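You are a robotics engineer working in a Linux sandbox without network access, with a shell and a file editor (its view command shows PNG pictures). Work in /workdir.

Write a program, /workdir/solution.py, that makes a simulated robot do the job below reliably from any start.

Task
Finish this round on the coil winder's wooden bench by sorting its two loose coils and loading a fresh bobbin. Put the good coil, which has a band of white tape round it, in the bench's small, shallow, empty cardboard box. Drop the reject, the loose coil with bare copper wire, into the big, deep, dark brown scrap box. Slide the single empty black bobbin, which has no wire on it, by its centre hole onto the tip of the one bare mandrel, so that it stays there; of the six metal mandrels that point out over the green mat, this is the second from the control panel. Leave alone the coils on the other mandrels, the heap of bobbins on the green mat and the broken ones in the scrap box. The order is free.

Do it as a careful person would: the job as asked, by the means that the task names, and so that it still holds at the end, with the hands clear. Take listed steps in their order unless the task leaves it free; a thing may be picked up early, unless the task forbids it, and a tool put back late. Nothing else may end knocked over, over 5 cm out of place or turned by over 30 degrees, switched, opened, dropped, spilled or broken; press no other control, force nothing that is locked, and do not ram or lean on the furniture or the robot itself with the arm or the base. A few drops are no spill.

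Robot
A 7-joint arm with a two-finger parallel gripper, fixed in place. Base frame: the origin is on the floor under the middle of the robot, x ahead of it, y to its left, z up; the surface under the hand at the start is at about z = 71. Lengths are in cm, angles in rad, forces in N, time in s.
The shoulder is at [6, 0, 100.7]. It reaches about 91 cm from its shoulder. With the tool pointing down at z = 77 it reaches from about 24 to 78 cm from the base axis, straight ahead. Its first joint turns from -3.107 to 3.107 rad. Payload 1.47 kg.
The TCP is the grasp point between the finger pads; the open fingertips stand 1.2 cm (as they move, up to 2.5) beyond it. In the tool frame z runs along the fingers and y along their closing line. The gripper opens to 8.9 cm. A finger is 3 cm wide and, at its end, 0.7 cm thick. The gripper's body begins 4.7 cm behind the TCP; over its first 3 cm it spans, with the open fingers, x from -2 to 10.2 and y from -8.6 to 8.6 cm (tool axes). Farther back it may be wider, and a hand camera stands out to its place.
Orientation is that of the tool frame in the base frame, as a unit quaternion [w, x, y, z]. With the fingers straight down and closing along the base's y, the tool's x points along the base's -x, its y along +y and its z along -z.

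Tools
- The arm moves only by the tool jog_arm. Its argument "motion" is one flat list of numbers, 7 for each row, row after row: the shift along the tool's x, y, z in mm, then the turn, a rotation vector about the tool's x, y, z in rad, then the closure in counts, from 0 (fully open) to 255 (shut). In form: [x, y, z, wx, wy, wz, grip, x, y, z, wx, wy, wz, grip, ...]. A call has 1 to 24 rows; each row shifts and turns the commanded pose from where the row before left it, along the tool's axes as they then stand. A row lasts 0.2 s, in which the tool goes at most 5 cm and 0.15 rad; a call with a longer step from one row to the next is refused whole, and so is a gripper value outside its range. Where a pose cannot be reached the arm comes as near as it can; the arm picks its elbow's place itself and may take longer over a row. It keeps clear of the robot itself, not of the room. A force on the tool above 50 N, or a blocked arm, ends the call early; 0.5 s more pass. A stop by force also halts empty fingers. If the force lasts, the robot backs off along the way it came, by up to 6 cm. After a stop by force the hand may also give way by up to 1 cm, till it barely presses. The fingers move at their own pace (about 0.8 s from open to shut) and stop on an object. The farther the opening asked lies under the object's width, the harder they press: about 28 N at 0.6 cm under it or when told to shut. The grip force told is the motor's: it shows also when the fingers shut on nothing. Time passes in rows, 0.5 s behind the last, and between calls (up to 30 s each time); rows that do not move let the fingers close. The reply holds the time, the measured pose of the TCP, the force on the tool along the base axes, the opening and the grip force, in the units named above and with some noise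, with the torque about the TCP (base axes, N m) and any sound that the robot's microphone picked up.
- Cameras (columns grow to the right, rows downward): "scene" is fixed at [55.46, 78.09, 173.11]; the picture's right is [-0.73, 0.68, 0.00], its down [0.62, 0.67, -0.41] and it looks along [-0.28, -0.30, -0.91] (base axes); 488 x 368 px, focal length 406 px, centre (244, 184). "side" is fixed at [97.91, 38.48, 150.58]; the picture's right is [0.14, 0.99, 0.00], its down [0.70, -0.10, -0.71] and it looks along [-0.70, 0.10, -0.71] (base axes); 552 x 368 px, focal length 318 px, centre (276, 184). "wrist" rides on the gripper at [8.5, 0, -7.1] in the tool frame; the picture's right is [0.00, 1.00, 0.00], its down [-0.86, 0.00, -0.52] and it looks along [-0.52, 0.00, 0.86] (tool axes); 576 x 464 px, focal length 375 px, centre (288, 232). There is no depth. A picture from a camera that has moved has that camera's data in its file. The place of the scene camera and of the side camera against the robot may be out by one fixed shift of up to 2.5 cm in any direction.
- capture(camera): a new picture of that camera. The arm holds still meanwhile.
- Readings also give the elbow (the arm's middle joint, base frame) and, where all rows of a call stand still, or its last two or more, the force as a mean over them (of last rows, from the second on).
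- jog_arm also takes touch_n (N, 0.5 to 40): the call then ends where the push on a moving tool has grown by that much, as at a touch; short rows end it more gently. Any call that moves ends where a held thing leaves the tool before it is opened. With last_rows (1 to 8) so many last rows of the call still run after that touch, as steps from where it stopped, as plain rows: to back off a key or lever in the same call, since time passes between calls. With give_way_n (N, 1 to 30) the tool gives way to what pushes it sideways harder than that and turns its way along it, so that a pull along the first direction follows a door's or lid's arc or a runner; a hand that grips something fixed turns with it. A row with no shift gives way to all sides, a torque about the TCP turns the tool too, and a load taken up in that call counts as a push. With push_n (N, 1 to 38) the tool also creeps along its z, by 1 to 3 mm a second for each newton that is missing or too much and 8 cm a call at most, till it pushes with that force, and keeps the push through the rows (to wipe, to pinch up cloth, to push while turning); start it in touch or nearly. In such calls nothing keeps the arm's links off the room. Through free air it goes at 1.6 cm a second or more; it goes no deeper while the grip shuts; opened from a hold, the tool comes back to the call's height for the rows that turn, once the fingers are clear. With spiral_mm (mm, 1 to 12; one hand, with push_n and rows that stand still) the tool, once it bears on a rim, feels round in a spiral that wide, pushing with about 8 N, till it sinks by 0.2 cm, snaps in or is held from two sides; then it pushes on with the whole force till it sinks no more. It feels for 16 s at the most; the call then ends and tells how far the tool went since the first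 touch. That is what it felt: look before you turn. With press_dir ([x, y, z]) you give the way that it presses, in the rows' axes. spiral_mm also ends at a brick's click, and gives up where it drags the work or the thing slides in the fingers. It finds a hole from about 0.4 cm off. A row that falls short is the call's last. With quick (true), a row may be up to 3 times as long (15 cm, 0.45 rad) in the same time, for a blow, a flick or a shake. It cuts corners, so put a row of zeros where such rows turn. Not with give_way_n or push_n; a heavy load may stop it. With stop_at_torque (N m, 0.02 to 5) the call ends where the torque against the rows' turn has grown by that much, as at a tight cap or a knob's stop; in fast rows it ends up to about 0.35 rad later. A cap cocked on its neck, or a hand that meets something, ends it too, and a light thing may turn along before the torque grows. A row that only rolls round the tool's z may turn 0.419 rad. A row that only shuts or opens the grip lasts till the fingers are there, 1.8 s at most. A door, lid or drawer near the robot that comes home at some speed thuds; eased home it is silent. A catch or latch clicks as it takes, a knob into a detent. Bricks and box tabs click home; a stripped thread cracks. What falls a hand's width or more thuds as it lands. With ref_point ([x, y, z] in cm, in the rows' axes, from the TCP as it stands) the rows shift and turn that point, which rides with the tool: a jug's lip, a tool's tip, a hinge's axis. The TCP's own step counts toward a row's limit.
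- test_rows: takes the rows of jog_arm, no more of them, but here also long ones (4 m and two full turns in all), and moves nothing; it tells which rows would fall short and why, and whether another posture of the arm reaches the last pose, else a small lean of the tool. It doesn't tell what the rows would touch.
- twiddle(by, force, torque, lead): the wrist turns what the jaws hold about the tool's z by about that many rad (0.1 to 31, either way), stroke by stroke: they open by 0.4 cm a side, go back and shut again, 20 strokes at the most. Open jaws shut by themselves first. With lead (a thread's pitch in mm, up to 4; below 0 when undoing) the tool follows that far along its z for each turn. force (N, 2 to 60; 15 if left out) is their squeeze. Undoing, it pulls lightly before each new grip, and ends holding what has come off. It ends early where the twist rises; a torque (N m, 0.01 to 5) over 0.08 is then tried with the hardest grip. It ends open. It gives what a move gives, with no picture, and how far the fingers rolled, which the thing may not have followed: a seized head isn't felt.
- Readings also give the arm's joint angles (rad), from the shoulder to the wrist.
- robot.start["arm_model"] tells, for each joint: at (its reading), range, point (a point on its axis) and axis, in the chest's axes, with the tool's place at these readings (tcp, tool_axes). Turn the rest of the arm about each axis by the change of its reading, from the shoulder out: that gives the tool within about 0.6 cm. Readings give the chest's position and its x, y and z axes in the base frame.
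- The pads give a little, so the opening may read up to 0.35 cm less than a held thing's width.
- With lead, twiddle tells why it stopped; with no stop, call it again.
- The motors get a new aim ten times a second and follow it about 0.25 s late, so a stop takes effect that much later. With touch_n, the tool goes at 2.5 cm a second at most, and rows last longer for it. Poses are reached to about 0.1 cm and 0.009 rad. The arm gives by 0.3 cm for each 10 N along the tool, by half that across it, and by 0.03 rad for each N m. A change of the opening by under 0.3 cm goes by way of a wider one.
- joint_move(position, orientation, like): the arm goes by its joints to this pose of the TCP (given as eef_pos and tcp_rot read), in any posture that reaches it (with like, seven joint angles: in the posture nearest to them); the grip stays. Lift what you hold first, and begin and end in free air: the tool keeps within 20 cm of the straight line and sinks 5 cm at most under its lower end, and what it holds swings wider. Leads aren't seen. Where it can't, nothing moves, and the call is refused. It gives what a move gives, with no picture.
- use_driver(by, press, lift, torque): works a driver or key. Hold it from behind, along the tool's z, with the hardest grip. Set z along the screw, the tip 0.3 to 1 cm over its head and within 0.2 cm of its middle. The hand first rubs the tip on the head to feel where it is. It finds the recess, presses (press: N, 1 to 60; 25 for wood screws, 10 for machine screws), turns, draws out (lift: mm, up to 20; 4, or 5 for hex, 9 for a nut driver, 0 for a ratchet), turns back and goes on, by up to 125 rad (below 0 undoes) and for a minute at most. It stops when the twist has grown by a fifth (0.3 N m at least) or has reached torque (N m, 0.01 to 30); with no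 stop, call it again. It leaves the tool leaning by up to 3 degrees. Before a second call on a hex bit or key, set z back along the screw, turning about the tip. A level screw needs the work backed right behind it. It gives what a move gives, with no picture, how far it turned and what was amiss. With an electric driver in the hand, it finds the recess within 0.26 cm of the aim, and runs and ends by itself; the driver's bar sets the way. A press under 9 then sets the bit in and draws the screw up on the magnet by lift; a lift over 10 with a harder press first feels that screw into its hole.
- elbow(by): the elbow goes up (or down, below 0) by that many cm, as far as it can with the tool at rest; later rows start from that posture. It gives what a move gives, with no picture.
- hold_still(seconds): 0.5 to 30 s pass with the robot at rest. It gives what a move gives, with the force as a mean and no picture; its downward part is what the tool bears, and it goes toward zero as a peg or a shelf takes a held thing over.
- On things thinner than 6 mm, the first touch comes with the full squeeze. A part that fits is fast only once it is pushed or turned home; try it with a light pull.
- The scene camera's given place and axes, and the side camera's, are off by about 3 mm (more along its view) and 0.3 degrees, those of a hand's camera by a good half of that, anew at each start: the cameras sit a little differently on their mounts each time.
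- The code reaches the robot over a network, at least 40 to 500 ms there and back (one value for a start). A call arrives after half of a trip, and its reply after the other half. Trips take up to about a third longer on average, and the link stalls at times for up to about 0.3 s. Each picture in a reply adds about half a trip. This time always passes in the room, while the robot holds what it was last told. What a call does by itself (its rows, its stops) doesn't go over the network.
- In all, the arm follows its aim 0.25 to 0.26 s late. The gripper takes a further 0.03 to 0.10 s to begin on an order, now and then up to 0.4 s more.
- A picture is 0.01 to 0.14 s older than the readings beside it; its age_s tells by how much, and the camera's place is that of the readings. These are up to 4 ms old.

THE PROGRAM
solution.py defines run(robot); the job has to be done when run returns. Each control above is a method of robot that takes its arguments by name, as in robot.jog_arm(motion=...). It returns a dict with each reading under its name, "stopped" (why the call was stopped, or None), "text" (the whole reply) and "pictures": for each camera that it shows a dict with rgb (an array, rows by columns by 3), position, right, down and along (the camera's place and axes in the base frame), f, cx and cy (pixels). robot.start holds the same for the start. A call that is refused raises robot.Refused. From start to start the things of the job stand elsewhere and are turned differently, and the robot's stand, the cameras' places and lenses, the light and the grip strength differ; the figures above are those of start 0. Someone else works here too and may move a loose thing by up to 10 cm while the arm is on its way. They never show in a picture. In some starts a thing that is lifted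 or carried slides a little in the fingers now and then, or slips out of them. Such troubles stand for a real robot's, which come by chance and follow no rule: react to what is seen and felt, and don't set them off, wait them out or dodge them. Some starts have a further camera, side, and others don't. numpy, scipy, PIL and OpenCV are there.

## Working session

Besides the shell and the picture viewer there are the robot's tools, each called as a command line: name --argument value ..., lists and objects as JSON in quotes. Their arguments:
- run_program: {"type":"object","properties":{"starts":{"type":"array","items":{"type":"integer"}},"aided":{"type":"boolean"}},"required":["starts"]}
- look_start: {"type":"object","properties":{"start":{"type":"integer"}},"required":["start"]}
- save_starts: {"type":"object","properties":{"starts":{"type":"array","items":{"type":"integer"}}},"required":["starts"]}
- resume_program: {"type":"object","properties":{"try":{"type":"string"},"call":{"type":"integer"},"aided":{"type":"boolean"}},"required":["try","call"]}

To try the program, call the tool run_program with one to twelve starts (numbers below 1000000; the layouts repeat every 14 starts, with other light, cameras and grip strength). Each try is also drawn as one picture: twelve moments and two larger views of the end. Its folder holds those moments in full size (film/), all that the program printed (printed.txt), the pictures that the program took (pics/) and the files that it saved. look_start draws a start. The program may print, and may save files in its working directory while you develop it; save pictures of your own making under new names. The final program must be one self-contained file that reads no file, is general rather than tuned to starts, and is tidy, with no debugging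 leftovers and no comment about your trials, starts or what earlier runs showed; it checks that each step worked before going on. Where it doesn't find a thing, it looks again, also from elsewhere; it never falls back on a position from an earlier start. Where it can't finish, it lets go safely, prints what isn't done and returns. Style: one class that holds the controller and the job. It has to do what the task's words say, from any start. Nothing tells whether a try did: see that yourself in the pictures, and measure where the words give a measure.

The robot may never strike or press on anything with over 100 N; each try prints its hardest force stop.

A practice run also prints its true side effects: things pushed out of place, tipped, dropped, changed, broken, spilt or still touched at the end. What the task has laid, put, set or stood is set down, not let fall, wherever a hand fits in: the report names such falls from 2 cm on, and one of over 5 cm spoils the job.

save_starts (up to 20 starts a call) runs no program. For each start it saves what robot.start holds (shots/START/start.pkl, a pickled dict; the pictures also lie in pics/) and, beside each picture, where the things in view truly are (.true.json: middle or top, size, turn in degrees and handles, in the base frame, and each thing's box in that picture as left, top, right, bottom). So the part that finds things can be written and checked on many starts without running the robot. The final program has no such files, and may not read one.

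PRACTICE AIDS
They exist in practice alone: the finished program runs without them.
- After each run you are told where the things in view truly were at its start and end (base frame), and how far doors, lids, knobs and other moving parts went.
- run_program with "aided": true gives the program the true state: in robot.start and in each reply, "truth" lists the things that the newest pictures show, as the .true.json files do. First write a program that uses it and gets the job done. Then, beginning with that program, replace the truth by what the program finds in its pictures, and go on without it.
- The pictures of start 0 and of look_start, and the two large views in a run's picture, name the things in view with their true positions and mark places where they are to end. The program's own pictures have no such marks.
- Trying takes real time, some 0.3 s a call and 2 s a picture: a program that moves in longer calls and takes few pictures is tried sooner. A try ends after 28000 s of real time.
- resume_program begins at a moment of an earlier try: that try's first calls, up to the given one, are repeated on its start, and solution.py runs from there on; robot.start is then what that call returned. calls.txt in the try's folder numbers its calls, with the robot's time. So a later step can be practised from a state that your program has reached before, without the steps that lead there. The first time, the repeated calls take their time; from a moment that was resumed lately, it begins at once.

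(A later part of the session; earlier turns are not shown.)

View /workdir/pics/m_scene.png

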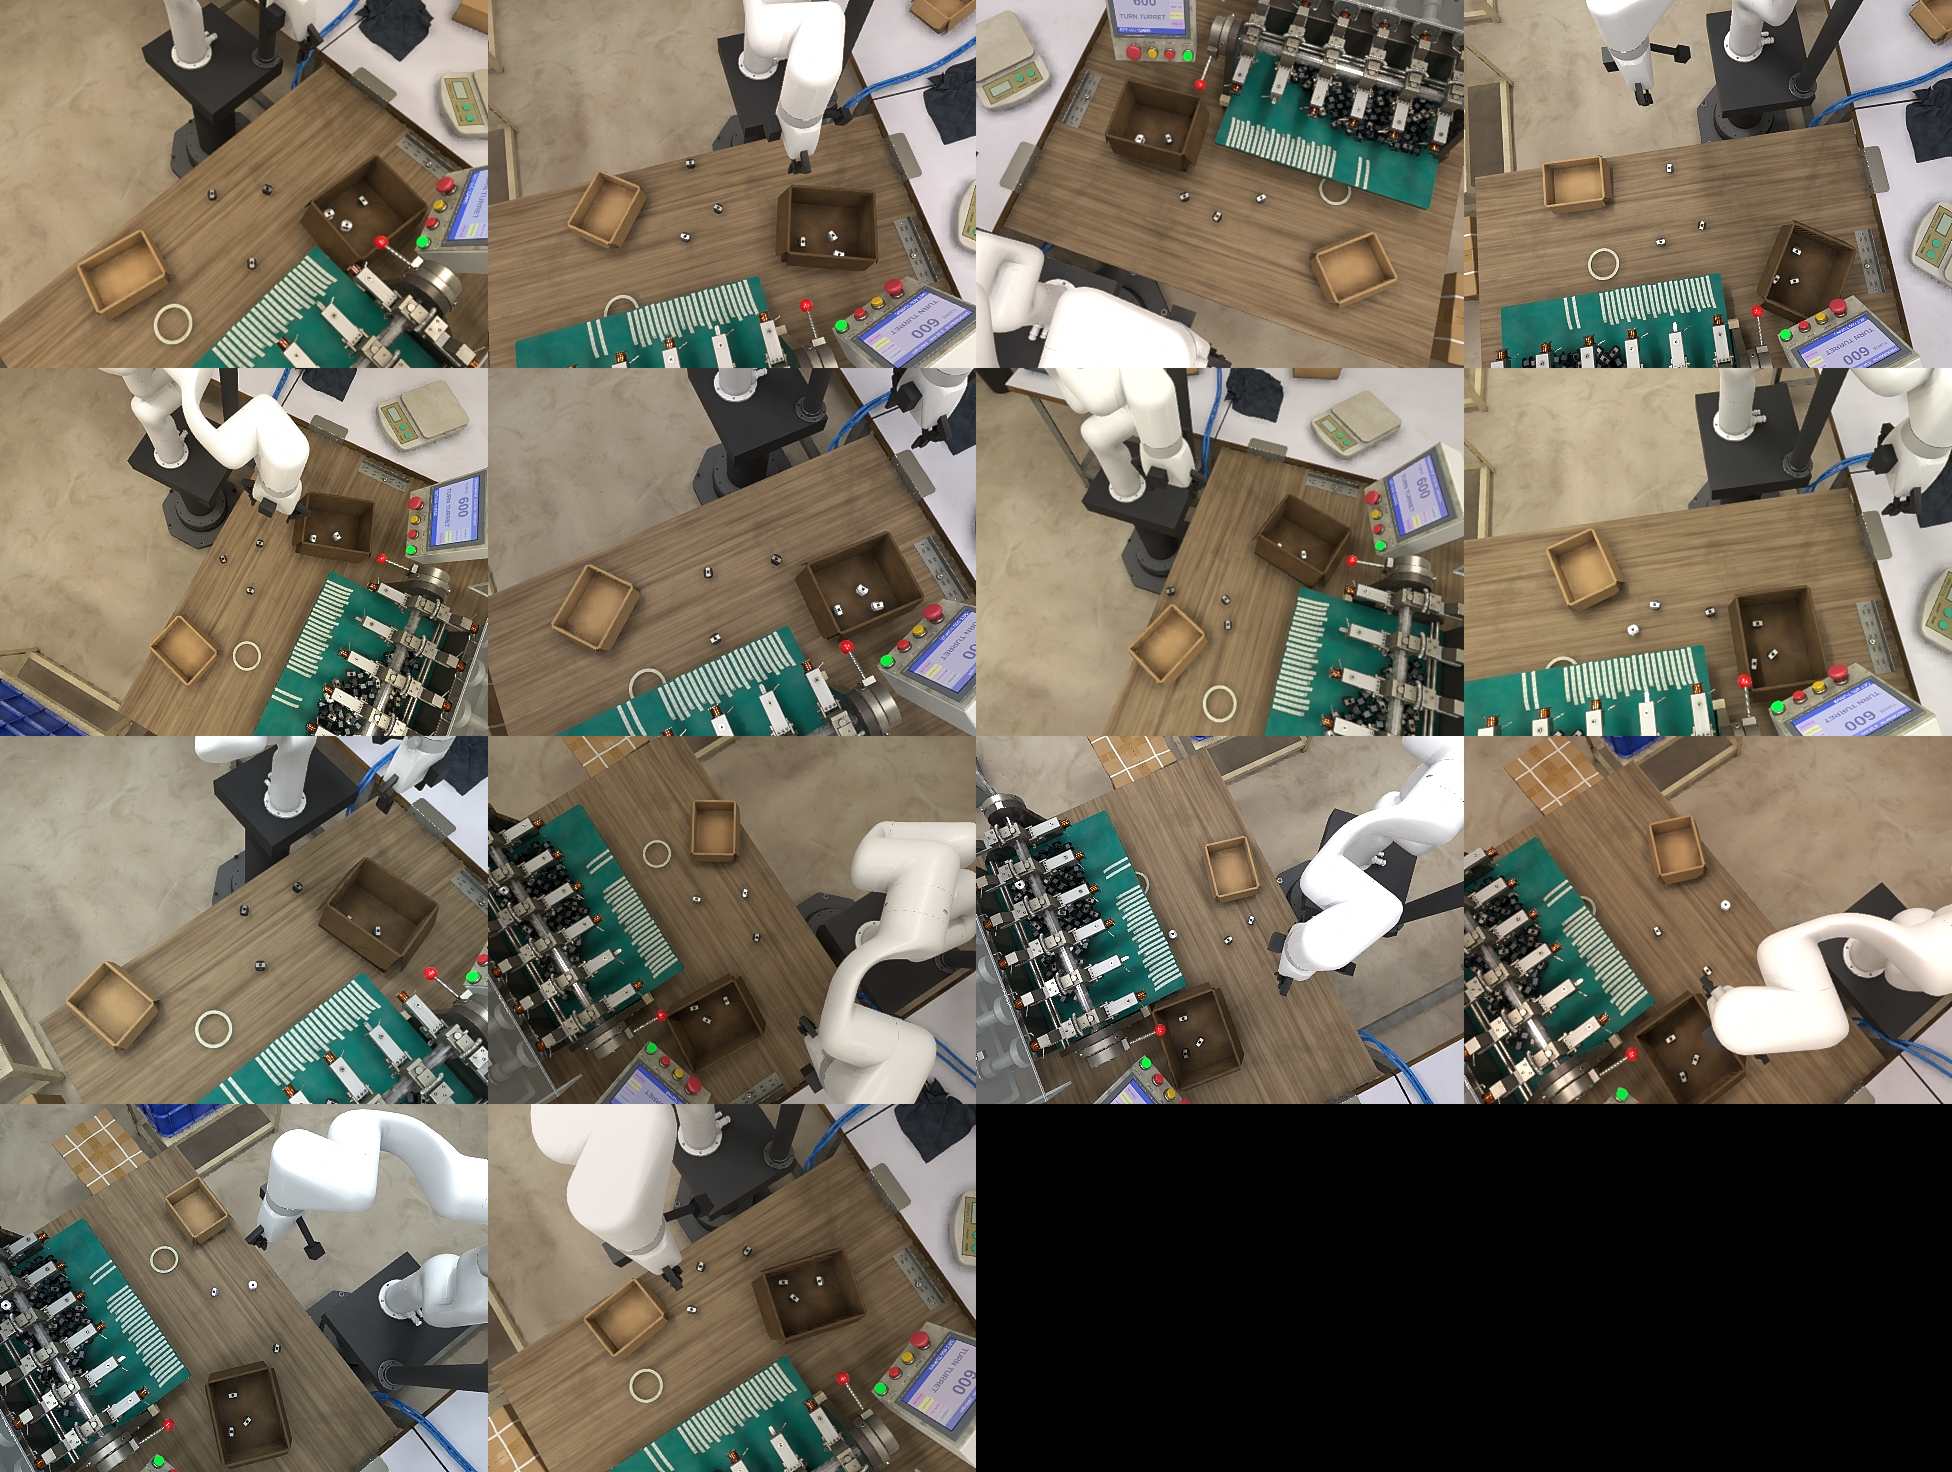

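View /workdir/pics/m_side.png

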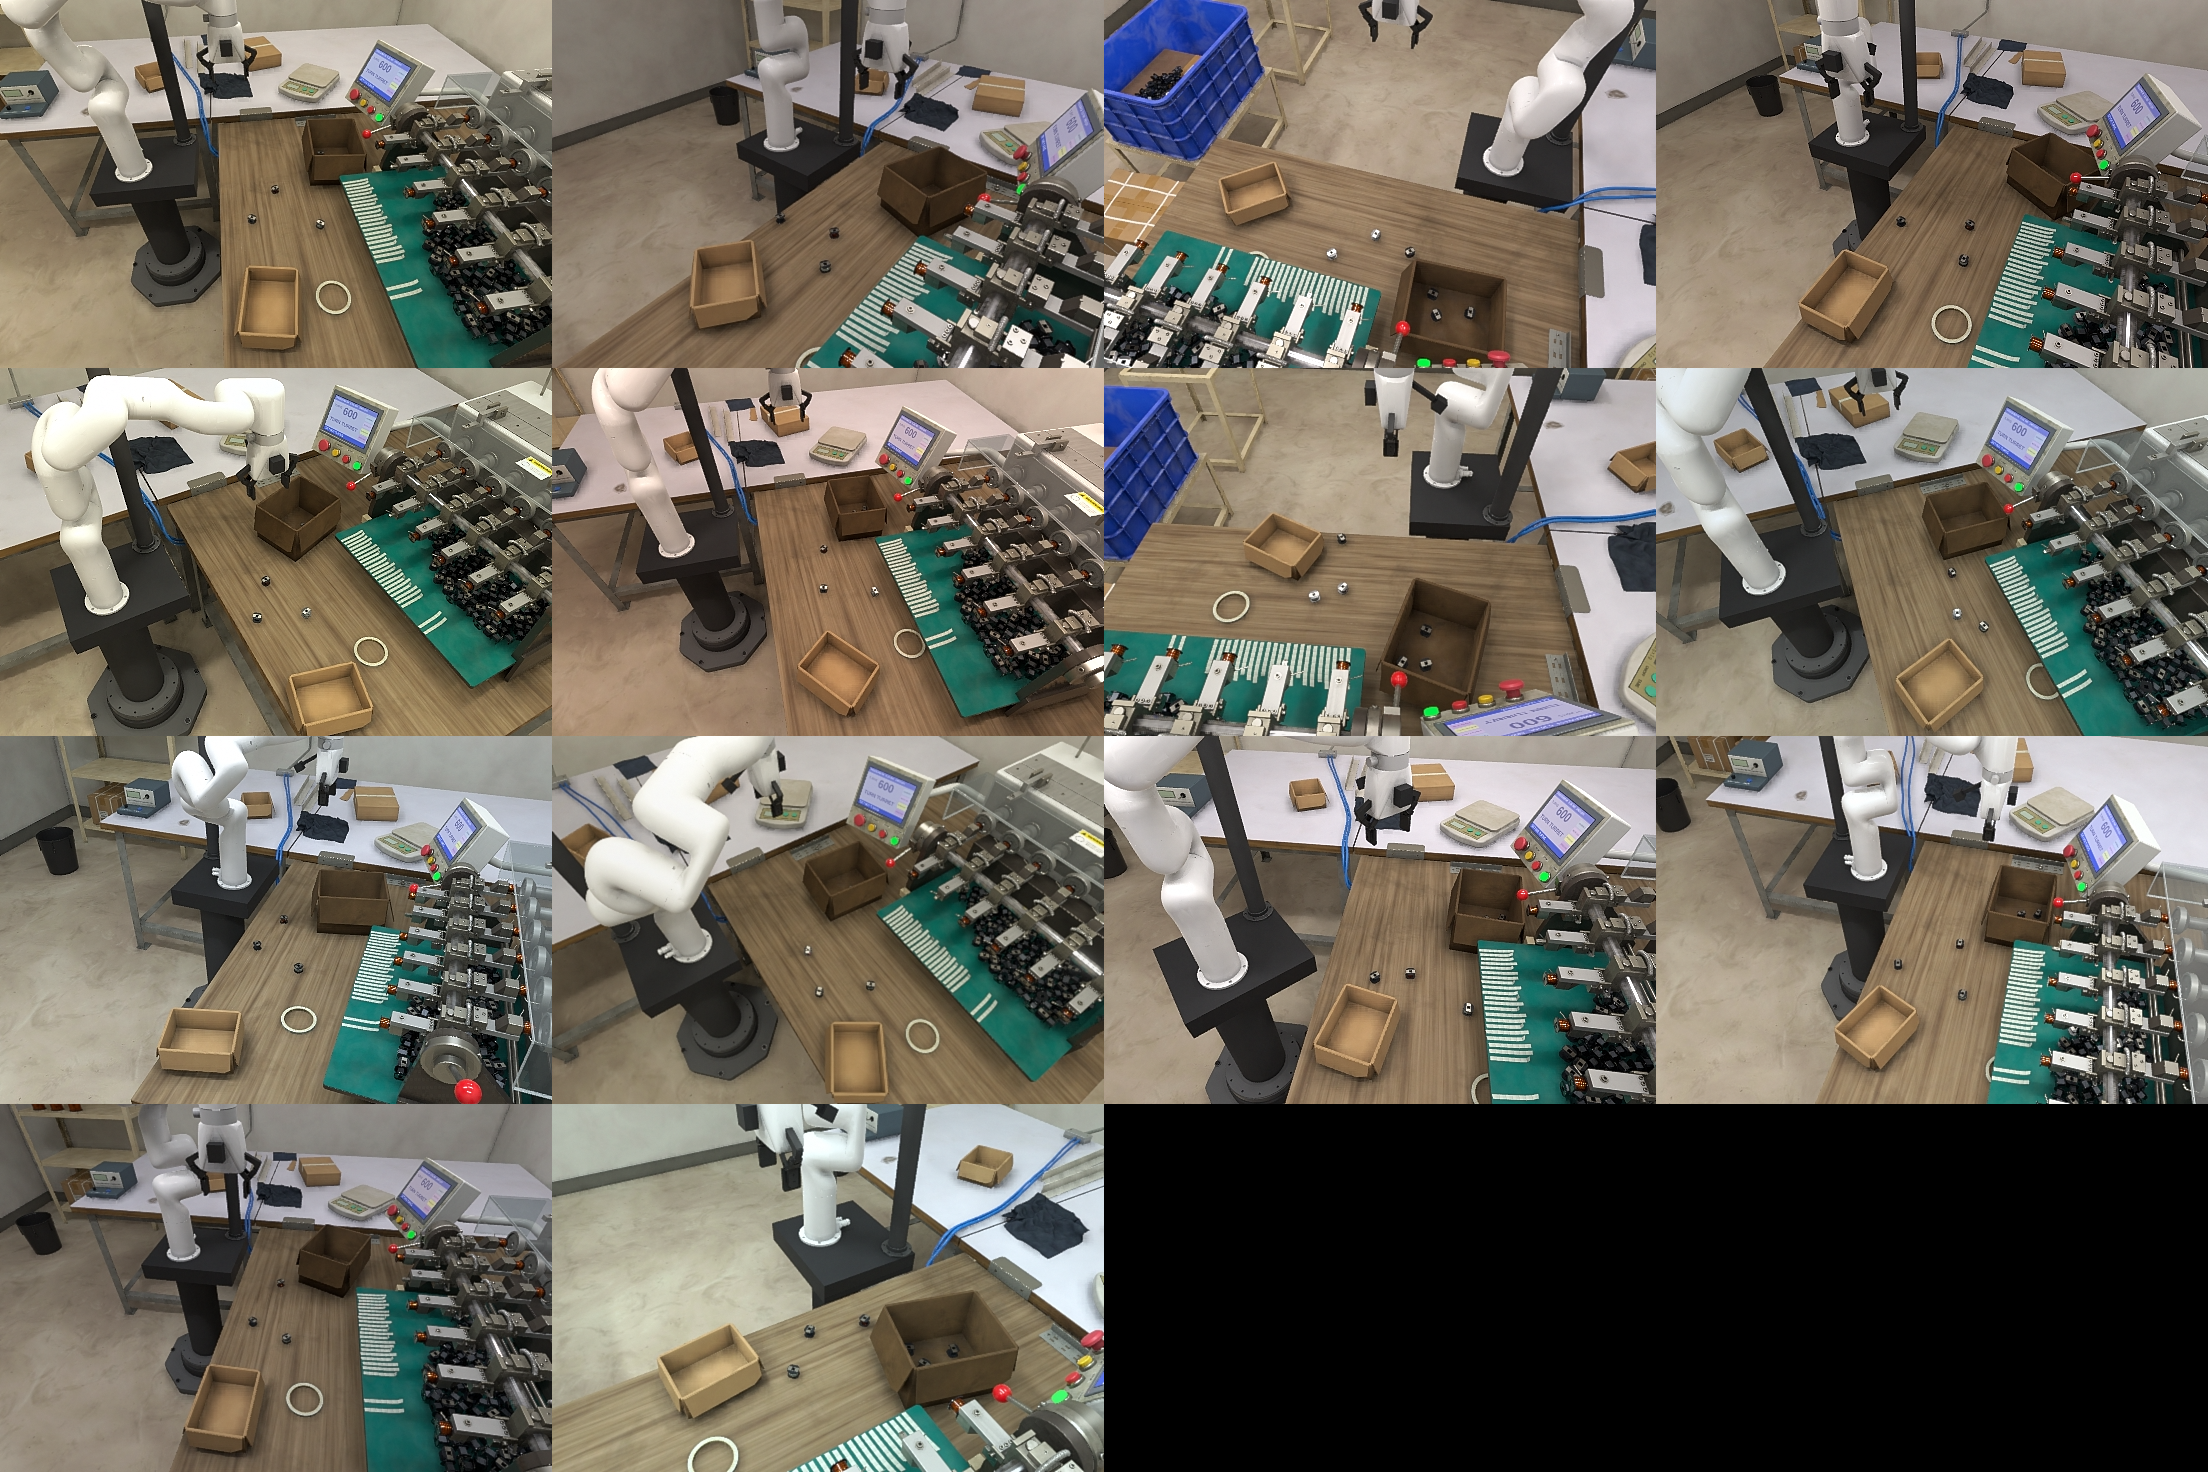

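View /workdir/pics/m_wrist.png

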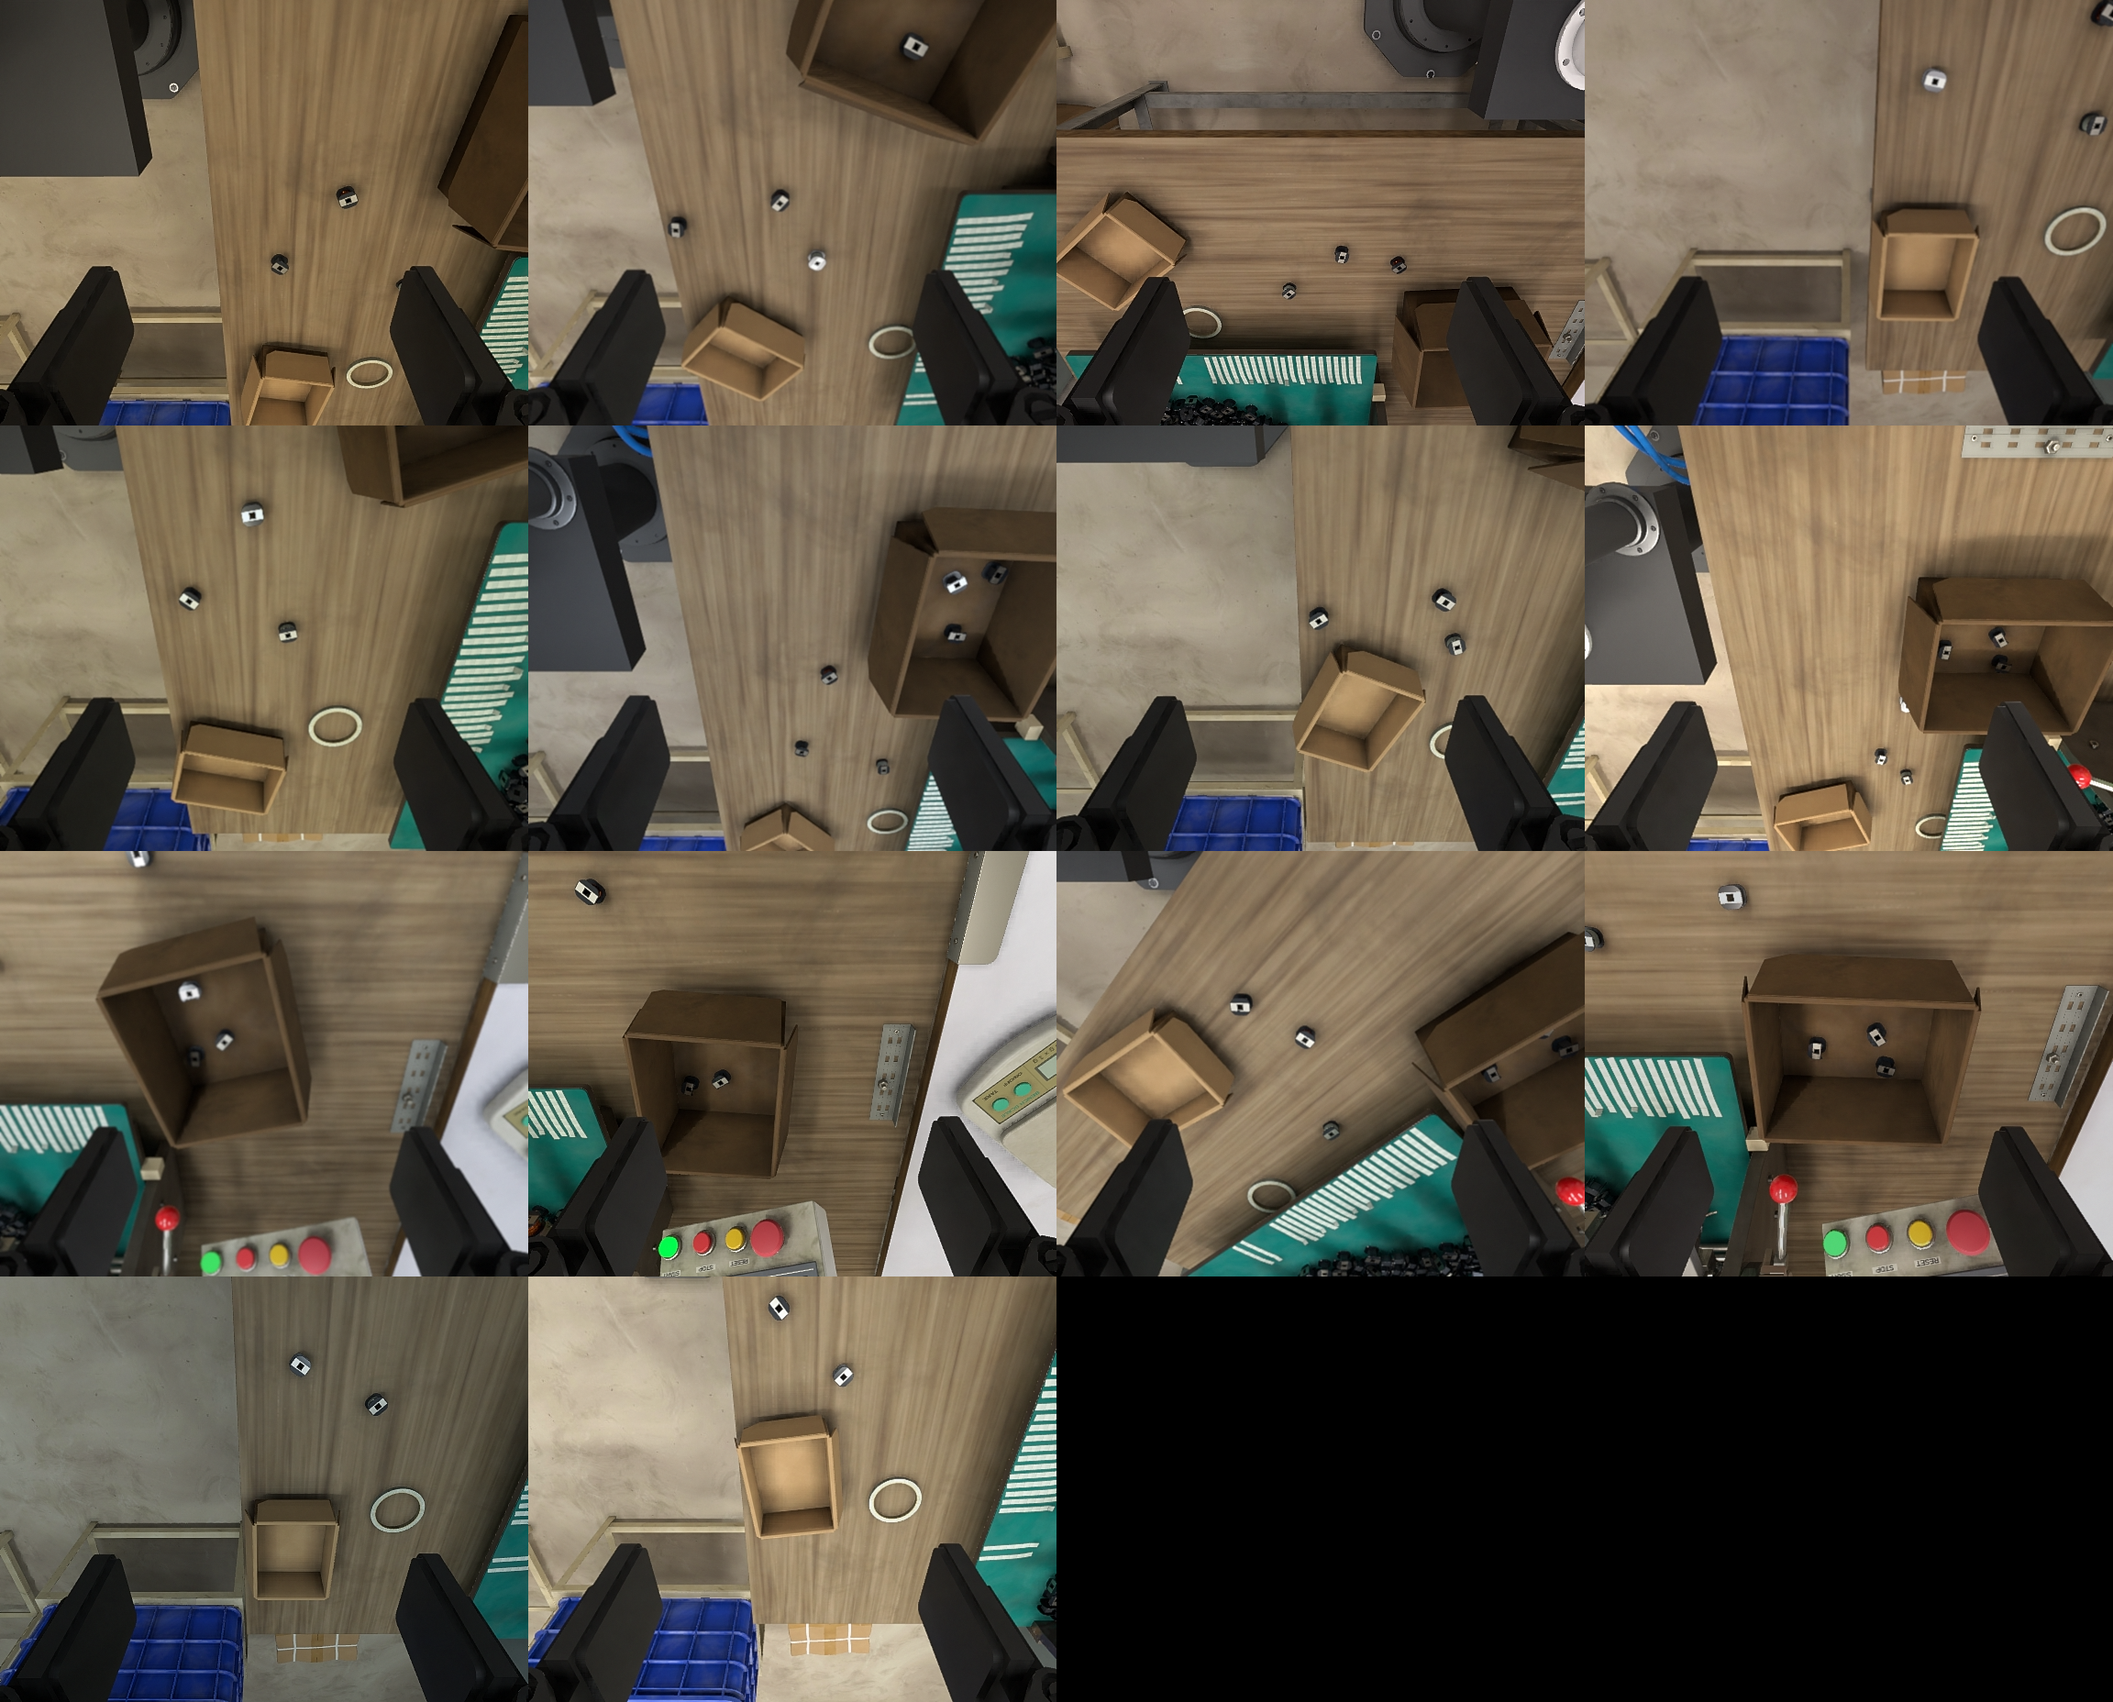

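```bash
cd /workdir; mkdir -p dev; cat > dev/base.py <<'E'
import numpy as np, cv2, pickle, os, time
from scipy.spatial.transform import Rotation as Rot
np.set_printoptions(precision=2, suppress=True, linewidth=200)
UP=np.array([0,0,1.])
def unit(v):
    v=np.asarray(v,float); return v/np.linalg.norm(v)
def q2R(q): return Rot.from_quat([q[1],q[2],q[3],q[0]]).as_matrix()
def R2q(R):
    x,y,z,w=Rot.from_matrix(R).as_quat(); return [w,x,y,z]
def frame(z,x):
    z=unit(z); x=np.asarray(x,float); x=unit(x-z*(x@z)); return np.stack([x,np.cross(z,x),z],1)
def hdg(a): return np.array([np.cos(a),np.sin(a),0])
def tilt_frame(heading,tilt):
    h=hdg(heading); return frame(h*np.sin(tilt)-UP*np.cos(tilt), -h*np.cos(tilt)-UP*np.sin(tilt))
def fwd_frame(heading,tilt):
    h=hdg(heading); return frame(h*np.sin(tilt)-UP*np.cos(tilt), h*np.cos(tilt)+UP*np.sin(tilt))
CAM=np.array([8.5,0,-7.1]); CAMZ=unit([-0.5174,0,0.8557])
class X:
    def __init__(s,robot):
        s.r=robot; s.grip=0; s.upd(robot.start); s.truth={}; s.n=0
        s.tr(robot.start)
    def tr(s,o):
        for t in o.get('truth',[]) or []:
            s.truth[t['name']]=t
    def upd(s,o):
        s.o=o; s.p=np.array(o['eef_pos']); s.R=q2R(o['tcp_rot'])
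    def rows(s,p,R,step=4.0,ang=0.13):
        rv=Rot.from_matrix(s.R.T@R).as_rotvec(); d=np.asarray(p)-s.p
        n=max(1,int(np.ceil(max(np.linalg.norm(d)/step,np.linalg.norm(rv)/ang))))
        out=[];Rc=s.R
        for i in range(n):
            out.append(list(Rc.T@d/n*10)+list(rv/n)+[s.grip]); Rc=Rc@Rot.from_rotvec(rv/n).as_matrix()
        return out
    def jog(s,rows,**k):
        for i in range(0,len(rows),24):
            o=s.r.jog_arm(motion=[float(v) for r in rows[i:i+24] for v in r],**k); s.upd(o)
            if o['stopped']: print('STOP',o['stopped']); break
        return o
    def go(s,p,R=None,**k):
        R=s.R if R is None else R
        o=s.jog(s.rows(p,R),**k)
        print('go',np.array(p),'->',s.p,'ang err %.3f'%Rot.from_matrix(s.R.T@R).magnitude(),'q',np.array(o['joint angles']),'t',o['clock'],list(o.get('pictures',{})))
        return o
    def cap(s,name,cam='wrist'):
        o=s.r.capture(camera=cam); s.upd(o); s.tr(o)
        pickle.dump(o,open(f'{name}.pkl','wb'))
        cv2.imwrite(f'{name}.png',o['pictures'][cam]['rgb'][...,::-1])
        return o
    def look(s,target,R,dist):
        s.go(np.asarray(target)-R@CAMZ*dist-R@CAM,R)
E
cat > dev/e1.py <<'E'
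def run(robot):
    s=X(robot); print(os.getcwd(), os.listdir('.')); print(robot.start['truth'])
    T=s.truth
    o=s.go(s.p+[10,0,0]); print(o['text']); print(o.keys())
    for nm,k in (('loosely wound reject coil','rej'),('empty bobbin','bob'),('taped coil','tap')):
        c=np.array(T[nm]['centre'])
        R=tilt_frame(0,0)
        s.go([c[0]-5,c[1],92],R)
        s.look(c,R,18); s.cap(k+'_a')
        s.go(c+[-3,0,5],R); s.cap(k+'_b')
        s.go(c+[0,0,4],R); s.cap(k+'_c')
        R=tilt_frame(0,0.35)
        s.go(c+[-5,0,4],R); s.cap(k+'_d')
        s.go([c[0]-5,c[1],92],tilt_frame(0,0))
    m=np.array(T['second side A mandrel']['top'])-[0,0,.4]
    print(robot.test_rows(motion=[0,0,0,0,0,0,0])['text'])
E
cat dev/base.py dev/e1.py > solution.py
```

```text
(no output)
```

run_program --starts '[0]' --aided true

```text
start 0: the program crashed; ended at 4 s after 4 calls; force stops 0; side effects: none; picture: runs/002_start0/film.png
truly, at the start (base frame, cm): taped coil middle [37.8, 61.4, 71.9], turned -130.0 degrees; empty packing box middle [62.8, 42.0, 74.5], turned 169.0 degrees; loosely wound reject coil middle [20.6, 49.4, 71.9], turned 113.0 degrees; brown scrap box middle [10.2, 72.2, 78.0], turned -97.0 degrees; empty bobbin middle [32.7, 40.2, 71.9], turned 53.0 degrees; second side A mandrel top [37.6, 79.8, 94.1], turned 0.0 degrees
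truly, at the end (base frame, cm): taped coil middle [37.8, 61.4, 71.9], turned -130.0 degrees; empty packing box middle [62.8, 42.0, 74.5], turned 169.0 degrees; loosely wound reject coil middle [20.6, 49.4, 71.9], turned 113.0 degrees; brown scrap box middle [10.2, 72.2, 78.0], turned -97.0 degrees; empty bobbin middle [32.7, 40.2, 71.9], turned 53.0 degrees; second side A mandrel top [37.6, 79.8, 94.1], turned 0.0 degrees; broken bobbin middle [13.8, 65.8, 72.3], turned -20.0 degrees; broken bobbin middle [12.8, 71.1, 72.3], turned -61.0 degrees; broken bobbin middle [4.4, 69.6, 72.3], turned -101.0 degrees; wound coil middle [27.6, 79.8, 93.7], turned 0.0 degrees; turret clamp lever middle [18.0, 82.2, 91.4], turned to -0.0 degrees (shut 0.0, open 55.0); red stop button middle [7.9, 84.1, 93.3], slid to -0.0 (shut 0.0, open 0.4); green start button middle [12.5, 85.4, 93.1], slid to -0.0 (shut 0.0, open 0.4); yellow reset button middle [3.7, 83.0, 93.5], slid to -0.0 (shut 0.0, open 0.4); emergency stop knob middle [-0.5, 81.0, 94.6], slid to 0.0 (shut 0.0, open 0.7); tape strip end middle [51.2, 78.1, 80.0], turned to -0.0 degrees (shut 0.0, open 110.0)
truly, parts that move: tape strip length turns from 0 (shut) to 110 (open) degrees: -0.1 at the start, -0.1 to -0.1 on the way, -0.1 at the end; tape strip length turns from 0 (shut) to 110 (open) degrees: -0.1 at the start, -0.1 to -0.1 on the way, -0.1 at the end; tape strip length turns from 0 (shut) to 110 (open) degrees: -0.1 at the start, -0.1 to -0.1 on the way, -0.1 at the end; turret clamp lever turns from 0 (shut) to 55 (open) degrees: -0 at the start, -0 to -0 on the way, -0 at the end; red stop button slides from 0 (shut) to 4 (open) mm: -0 at the start, -0 to -0 on the way, -0 at the end; green start button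 slides from 0 (shut) to 4 (open) mm: -0 at the start, -0 to -0 on the way, -0 at the end; yellow reset button slides from 0 (shut) to 4 (open) mm: -0 at the start, -0 to -0 on the way, -0 at the end; emergency stop knob slides from 0 (shut) to 7 (open) mm: 0 at the start, 0 to 0 on the way, 0 at the end
art0 ['.link', 'solution.py', 'printed.txt', 'pics']
[{'name': 'taped coil', 'centre': [37.8, 61.4, 71.9], 'size': [2.6, 2.4, 1.9], 'yaw': -130.0, 'tilt': 0, 'foot_top_z': [71.0, 72.9]}, {'name': 'empty packing box', 'centre': [62.8, 42.0, 74.5], 'size': [19.3, 16.2, 7.0], 'yaw': 169.0, 'tilt': 0, 'foot_top_z': [71.0, 78.0]}, {'name': 'loosely wound reject coil', 'centre': [20.6, 49.4, 71.9], 'size': [2.6, 2.4, 1.9], 'yaw': 113.0, 'tilt': 0, 'foot_top_z': [71.0, 72.9]}, {'name': 'brown scrap box', 'centre': [10.2, 72.2, 78.0], 'size': [21.1, 26.6, 14.0], 'yaw': -97.0, 'tilt': 0, 'foot_top_z': [71.0, 85.0]}, {'name': 'empty bobbin', 'centre': [32.7, 40.2, 71.9], 'size': [2.6, 2.4, 1.9], 'yaw': 53.0, 'tilt': 0, 'foot_top_z': [71.0, 72.9]}, {'name': 'second side A mandrel', 'top': [37.6, 79.8, 94.1], 'size': [0.8, 1.9], 'yaw': 0.0}]
go [ 15.8   37.58 107.48] -> [ 15.86  37.58 107.52] ang err 0.002 q [ 1.47 -0.31 -0.13  2.04 -0.04  1.41 -1.79] t 1.2 []
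clock: 1.2
eef_pos: [15.86, 37.58, 107.52]
tcp_rot: [-0.001, 0.0, 1.0, 0.0]
wrist_force: [0.2, -0.4, -0.8]
ft_torque: [0.02, 0.03, 0.02]
finger_gap: 8.89
grip_force: 0.1
joint angles: [1.471, -0.309, -0.133, 2.042, -0.038, 1.407, -1.791]
elbow: [6.29, -4.14, 130.22]
joints allow a turn about the tool's z of: [5.061, -1.396]
chest position: [-0.02, -0.02, 100.7]
chest axes: [[1.0, 0.0, 0.0], [0.0, 1.0, 0.0], [0.0, 0.0, 1.0]]
dict_keys(['stopped', 'text', 'clock', 'eef_pos', 'tcp_rot', 'wrist_force', 'ft_torque', 'finger_gap', 'grip_force', 'joint angles', 'elbow', "joints allow a turn about the tool's z of", 'chest position', 'chest axes', 'truth', 'pictures'])
go [15.6 49.4 92. ] -> [15.79 49.39 92.18] ang err 0.002 q [ 1.46  0.16 -0.09  1.98  0.02  1.   -1.78] t 2.8 []
go [19.79 49.4  80.2 ] -> [19.68 49.54 80.19] ang err 0.000 q [ 1.43  0.38 -0.13  2.06  0.07  0.71 -1.89] t 4.1 []
Traceback (most recent call last):
  File "solution.py", line 59, in run
    s.look(c,R,18); s.cap(k+'_a')
                    ~~~~~^^^^^^^^
  File "solution.py", line 45, in cap
    o=s.r.capture(camera=cam); s.upd(o); s.tr(o)
                               ~~~~~^^^
  File "solution.py", line 26, in upd
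    s.o=o; s.p=np.array(o['eef_pos']); s.R=q2R(o['tcp_rot'])
                        ~^^^^^^^^^^^
KeyError: 'eef_pos'
```

```bash
cd /workdir; sed -i "s/o=s.r.capture(camera=cam); s.upd(o); s.tr(o)/o=s.r.capture(camera=cam); s.tr(o); o['p']=s.p; o['R']=s.R/" dev/base.py; cat dev/base.py dev/e1.py > solution.py; ls -R runs | head -30; cat runs/002_start0/calls.txt
```

```text
runs:
002_start0

runs/002_start0:
calls.txt
film
film.png
pics
printed.txt
solution.py

runs/002_start0/film:
00_0s.png
01_0s.png
02_0s.png
03_0s.png
04_0s.png
05_0s.png
06_4s.png
07_4s.png
08_4s.png
09_4s.png
10_4s.png
11_4s.png

runs/002_start0/pics:
000_scene.json
000_scene.png
000_side.json
000_side.png
1 1.2 s jog_arm
2 2.8 s jog_arm
3 4.1 s jog_arm
4 4.2 s capture
```

run_program --starts '[0]' --aided true

```text
start 0: the program ran to its end; ended at 28 s after 32 calls; force stops 0; side effects: none; picture: runs/003_start0/film.png
truly, at the start (base frame, cm): taped coil middle [37.8, 61.4, 71.9], turned -130.0 degrees; empty packing box middle [62.8, 42.0, 74.5], turned 169.0 degrees; loosely wound reject coil middle [20.6, 49.4, 71.9], turned 113.0 degrees; brown scrap box middle [10.2, 72.2, 78.0], turned -97.0 degrees; empty bobbin middle [32.7, 40.2, 71.9], turned 53.0 degrees; second side A mandrel top [37.6, 79.8, 94.1], turned 0.0 degrees
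truly, at the end (base frame, cm): taped coil middle [37.8, 61.4, 71.9], turned -130.0 degrees; empty packing box middle [62.8, 42.0, 74.5], turned 169.0 degrees; loosely wound reject coil middle [20.6, 49.4, 71.9], turned 113.0 degrees; brown scrap box middle [10.1, 72.3, 78.0], turned -96.0 degrees; empty bobbin middle [32.7, 40.2, 71.9], turned 53.0 degrees; second side A mandrel top [37.6, 79.8, 94.1], turned 0.0 degrees; tape strip middle [33.0, 70.9, 80.0], turned 4.0 degrees; tape strip middle [34.4, 70.8, 80.0], turned 4.0 degrees; tape strip middle [31.5, 71.0, 80.0], turned 4.0 degrees; tape strip middle [30.1, 70.9, 80.0], turned 4.0 degrees; tape strip middle [35.9, 70.9, 80.0], turned 4.0 degrees; tape strip middle [28.7, 70.7, 80.0], turned 4.0 degrees; tape strip middle [37.4, 70.9, 80.0], turned 4.0 degrees; tape strip length middle [32.9, 72.1, 80.0], turned to -0.1 degrees (shut 0.0, open 110.0); tape strip length middle [34.3, 72.0, 80.0], turned to -0.1 degrees (shut 0.0, open 110.0); tape strip length middle [31.5, 72.2, 80.0], turned to -0.1 degrees (shut 0.0, open 110.0)
truly, parts that move: tape strip length turns from 0 (shut) to 110 (open) degrees: -0.1 at the start, -0.1 to -0.1 on the way, -0.1 at the end; tape strip length turns from 0 (shut) to 110 (open) degrees: -0.1 at the start, -0.1 to -0.1 on the way, -0.1 at the end; tape strip length turns from 0 (shut) to 110 (open) degrees: -0.1 at the start, -0.1 to -0.1 on the way, -0.1 at the end; turret clamp lever turns from 0 (shut) to 55 (open) degrees: -0 at the start, -0 to -0 on the way, -0 at the end; red stop button slides from 0 (shut) to 4 (open) mm: -0 at the start, -0 to -0 on the way, -0 at the end; green start button slides from 0 (shut) to 4 (open) mm: -0 at the start, -0 to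 -0 on the way, -0 at the end; yellow reset button slides from 0 (shut) to 4 (open) mm: -0 at the start, -0 to -0 on the way, -0 at the end; emergency stop knob slides from 0 (shut) to 7 (open) mm: 0 at the start, 0 to 0 on the way, 0 at the end
, -1.791]
elbow: [6.29, -4.14, 130.22]
joints allow a turn about the tool's z of: [5.061, -1.396]
chest position: [-0.02, -0.02, 100.7]
chest axes: [[1.0, 0.0, 0.0], [0.0, 1.0, 0.0], [0.0, 0.0, 1.0]]
dict_keys(['stopped', 'text', 'clock', 'eef_pos', 'tcp_rot', 'wrist_force', 'ft_torque', 'finger_gap', 'grip_force', 'joint angles', 'elbow', "joints allow a turn about the tool's z of", 'chest position', 'chest axes', 'truth', 'pictures'])
go [15.6 49.4 92. ] -> [15.79 49.39 92.18] ang err 0.002 q [ 1.46  0.16 -0.09  1.98  0.02  1.   -1.78] t 2.8 []
go [19.79 49.4  80.2 ] -> [19.7  49.58 80.16] ang err 0.002 q [ 1.43  0.39 -0.13  2.06  0.07  0.71 -1.89] t 4.1 []
go [17.6 49.4 76.9] -> [17.5  49.25 76.87] ang err 0.002 q [ 1.45  0.43 -0.1   2.1   0.07  0.61 -1.85] t 5.2 []
go [20.6 49.4 75.9] -> [20.67 49.49 75.92] ang err 0.010 q [ 1.42  0.48 -0.13  2.07  0.11  0.6  -1.94] t 6.4 []
go [15.6 49.4 75.9] -> [15.66 49.4  75.78] ang err 0.009 q [ 1.86  0.49 -0.39  2.13 -0.33  0.56 -1.34] t 8.0 []
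go [15.6 49.4 92. ] -> [15.53 49.35 91.86] ang err 0.007 q [ 1.6   0.16 -0.23  1.99  0.05  0.99 -1.8 ] t 9.9 []
go [27.7 40.2 92. ] -> [27.56 39.96 92.24] ang err 0.003 q [ 1.41 -0.   -0.34  2.18  0.    0.97 -2.07] t 11.2 []
go [31.89 40.2  80.2 ] -> [32.1  40.33 80.22] ang err 0.008 q [ 1.4   0.31 -0.41  2.19  0.2   0.67 -2.28] t 12.6 []
go [29.7 40.2 76.9] -> [29.78 40.24 76.83] ang err 0.004 q [ 1.41  0.36 -0.36  2.25  0.23  0.56 -2.27] t 13.7 []
go [32.7 40.2 75.9] -> [32.71 40.18 75.8 ] ang err 0.005 q [ 1.36  0.43 -0.37  2.19  0.29  0.57 -2.37] t 14.7 []
go [27.7 40.2 75.9] -> [27.64 40.08 75.96] ang err 0.003 q [ 1.94  0.41 -0.75  2.42 -0.18  0.3  -1.72] t 16.2 []
go [27.7 40.2 92. ] -> [27.52 40.11 92.19] ang err 0.007 q [ 1.8   0.   -0.72  2.18  0.    0.96 -2.07] t 18.0 []
go [32.8 61.4 92. ] -> [32.98 61.49 91.73] ang err 0.006 q [ 1.47  0.87 -0.59  1.02  0.44  1.37 -2.17] t 19.8 []
go [36.99 61.4  80.2 ] -> [37.   61.45 80.23] ang err 0.005 q [ 1.4   1.04 -0.56  1.04  0.52  1.19 -2.25] t 21.3 []
go [34.8 61.4 76.9] -> [34.75 61.33 76.89] ang err 0.006 q [ 1.45  1.04 -0.53  1.15  0.52  1.08 -2.25] t 22.3 []
go [37.8 61.4 75.9] -> [37.8  61.64 75.96] ang err 0.007 q [ 1.36  1.12 -0.51  1.02  0.51  1.11 -2.26] t 23.9 []
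go [32.8 61.4 75.9] -> [32.86 61.28 75.94] ang err 0.005 q [ 1.76  1.03 -0.72  1.42  0.38  0.78 -2.05] t 25.9 []
go [32.8 61.4 92. ] -> [32.57 61.29 91.82] ang err 0.005 q [ 1.5   0.85 -0.62  1.06  0.46  1.36 -2.19] t 27.6 []
every row is in reach
```

```bash
cd /workdir; ls runs/003_start0 runs/003_start0/pics; cat > mont.py <<'E'
import sys,cv2,numpy as np
# mont.py out cols scale files...
out,cols,sc=sys.argv[1],int(sys.argv[2]),float(sys.argv[3])
ims=[]
for f in sys.argv[4:]:
    im=cv2.imread(f); im=cv2.resize(im,None,fx=sc,fy=sc,interpolation=cv2.INTER_CUBIC if sc>1 else cv2.INTER_AREA)
    cv2.putText(im,'/'.join(f.split('/')[-3:])[-40:],(4,14),0,0.45,(0,255,255),1); ims.append(im)
h=max(i.shape[0] for i in ims);w=max(i.shape[1] for i in ims)
ims=[cv2.copyMakeBorder(i,0,h-i.shape[0],0,w-i.shape[1],0) for i in ims]
while len(ims)%cols: ims.append(ims[0]*0)
cv2.imwrite(out,np.vstack([np.hstack(ims[i:i+cols]) for i in range(0,len(ims),cols)]))
E
cd runs/003_start0; python3 ../../mont.py ../../pics/a.png 4 0.9 rej_?.png bob_?.png tap_?.png
```

```text
runs/003_start0:
bob_a.pkl
bob_a.png
bob_b.pkl
bob_b.png
bob_c.pkl
bob_c.png
bob_d.pkl
bob_d.png
calls.txt
film
film.png
pics
printed.txt
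rej_a.pkl
rej_a.png
rej_b.pkl
rej_b.png
rej_c.pkl
rej_c.png
rej_d.pkl
rej_d.png
solution.py
tap_a.pkl
tap_a.png
tap_b.pkl
tap_b.png
tap_c.pkl
tap_c.png
tap_d.pkl
tap_d.png

runs/003_start0/pics:
000_scene.json
000_scene.png
000_side.json
000_side.png
000_wrist.json
000_wrist.png
004_wrist.json
004_wrist.png
007_wrist.json
007_wrist.png
009_wrist.json
009_wrist.png
011_wrist.json
011_wrist.png
016_wrist.json
016_wrist.png
018_wrist.json
018_wrist.png
020_wrist.json
020_wrist.png
022_wrist.json
022_wrist.png
027_wrist.json
027_wrist.png
029_wrist.json
029_wrist.png
032_wrist.json
032_wrist.png
034_wrist.json
034_wrist.png
```

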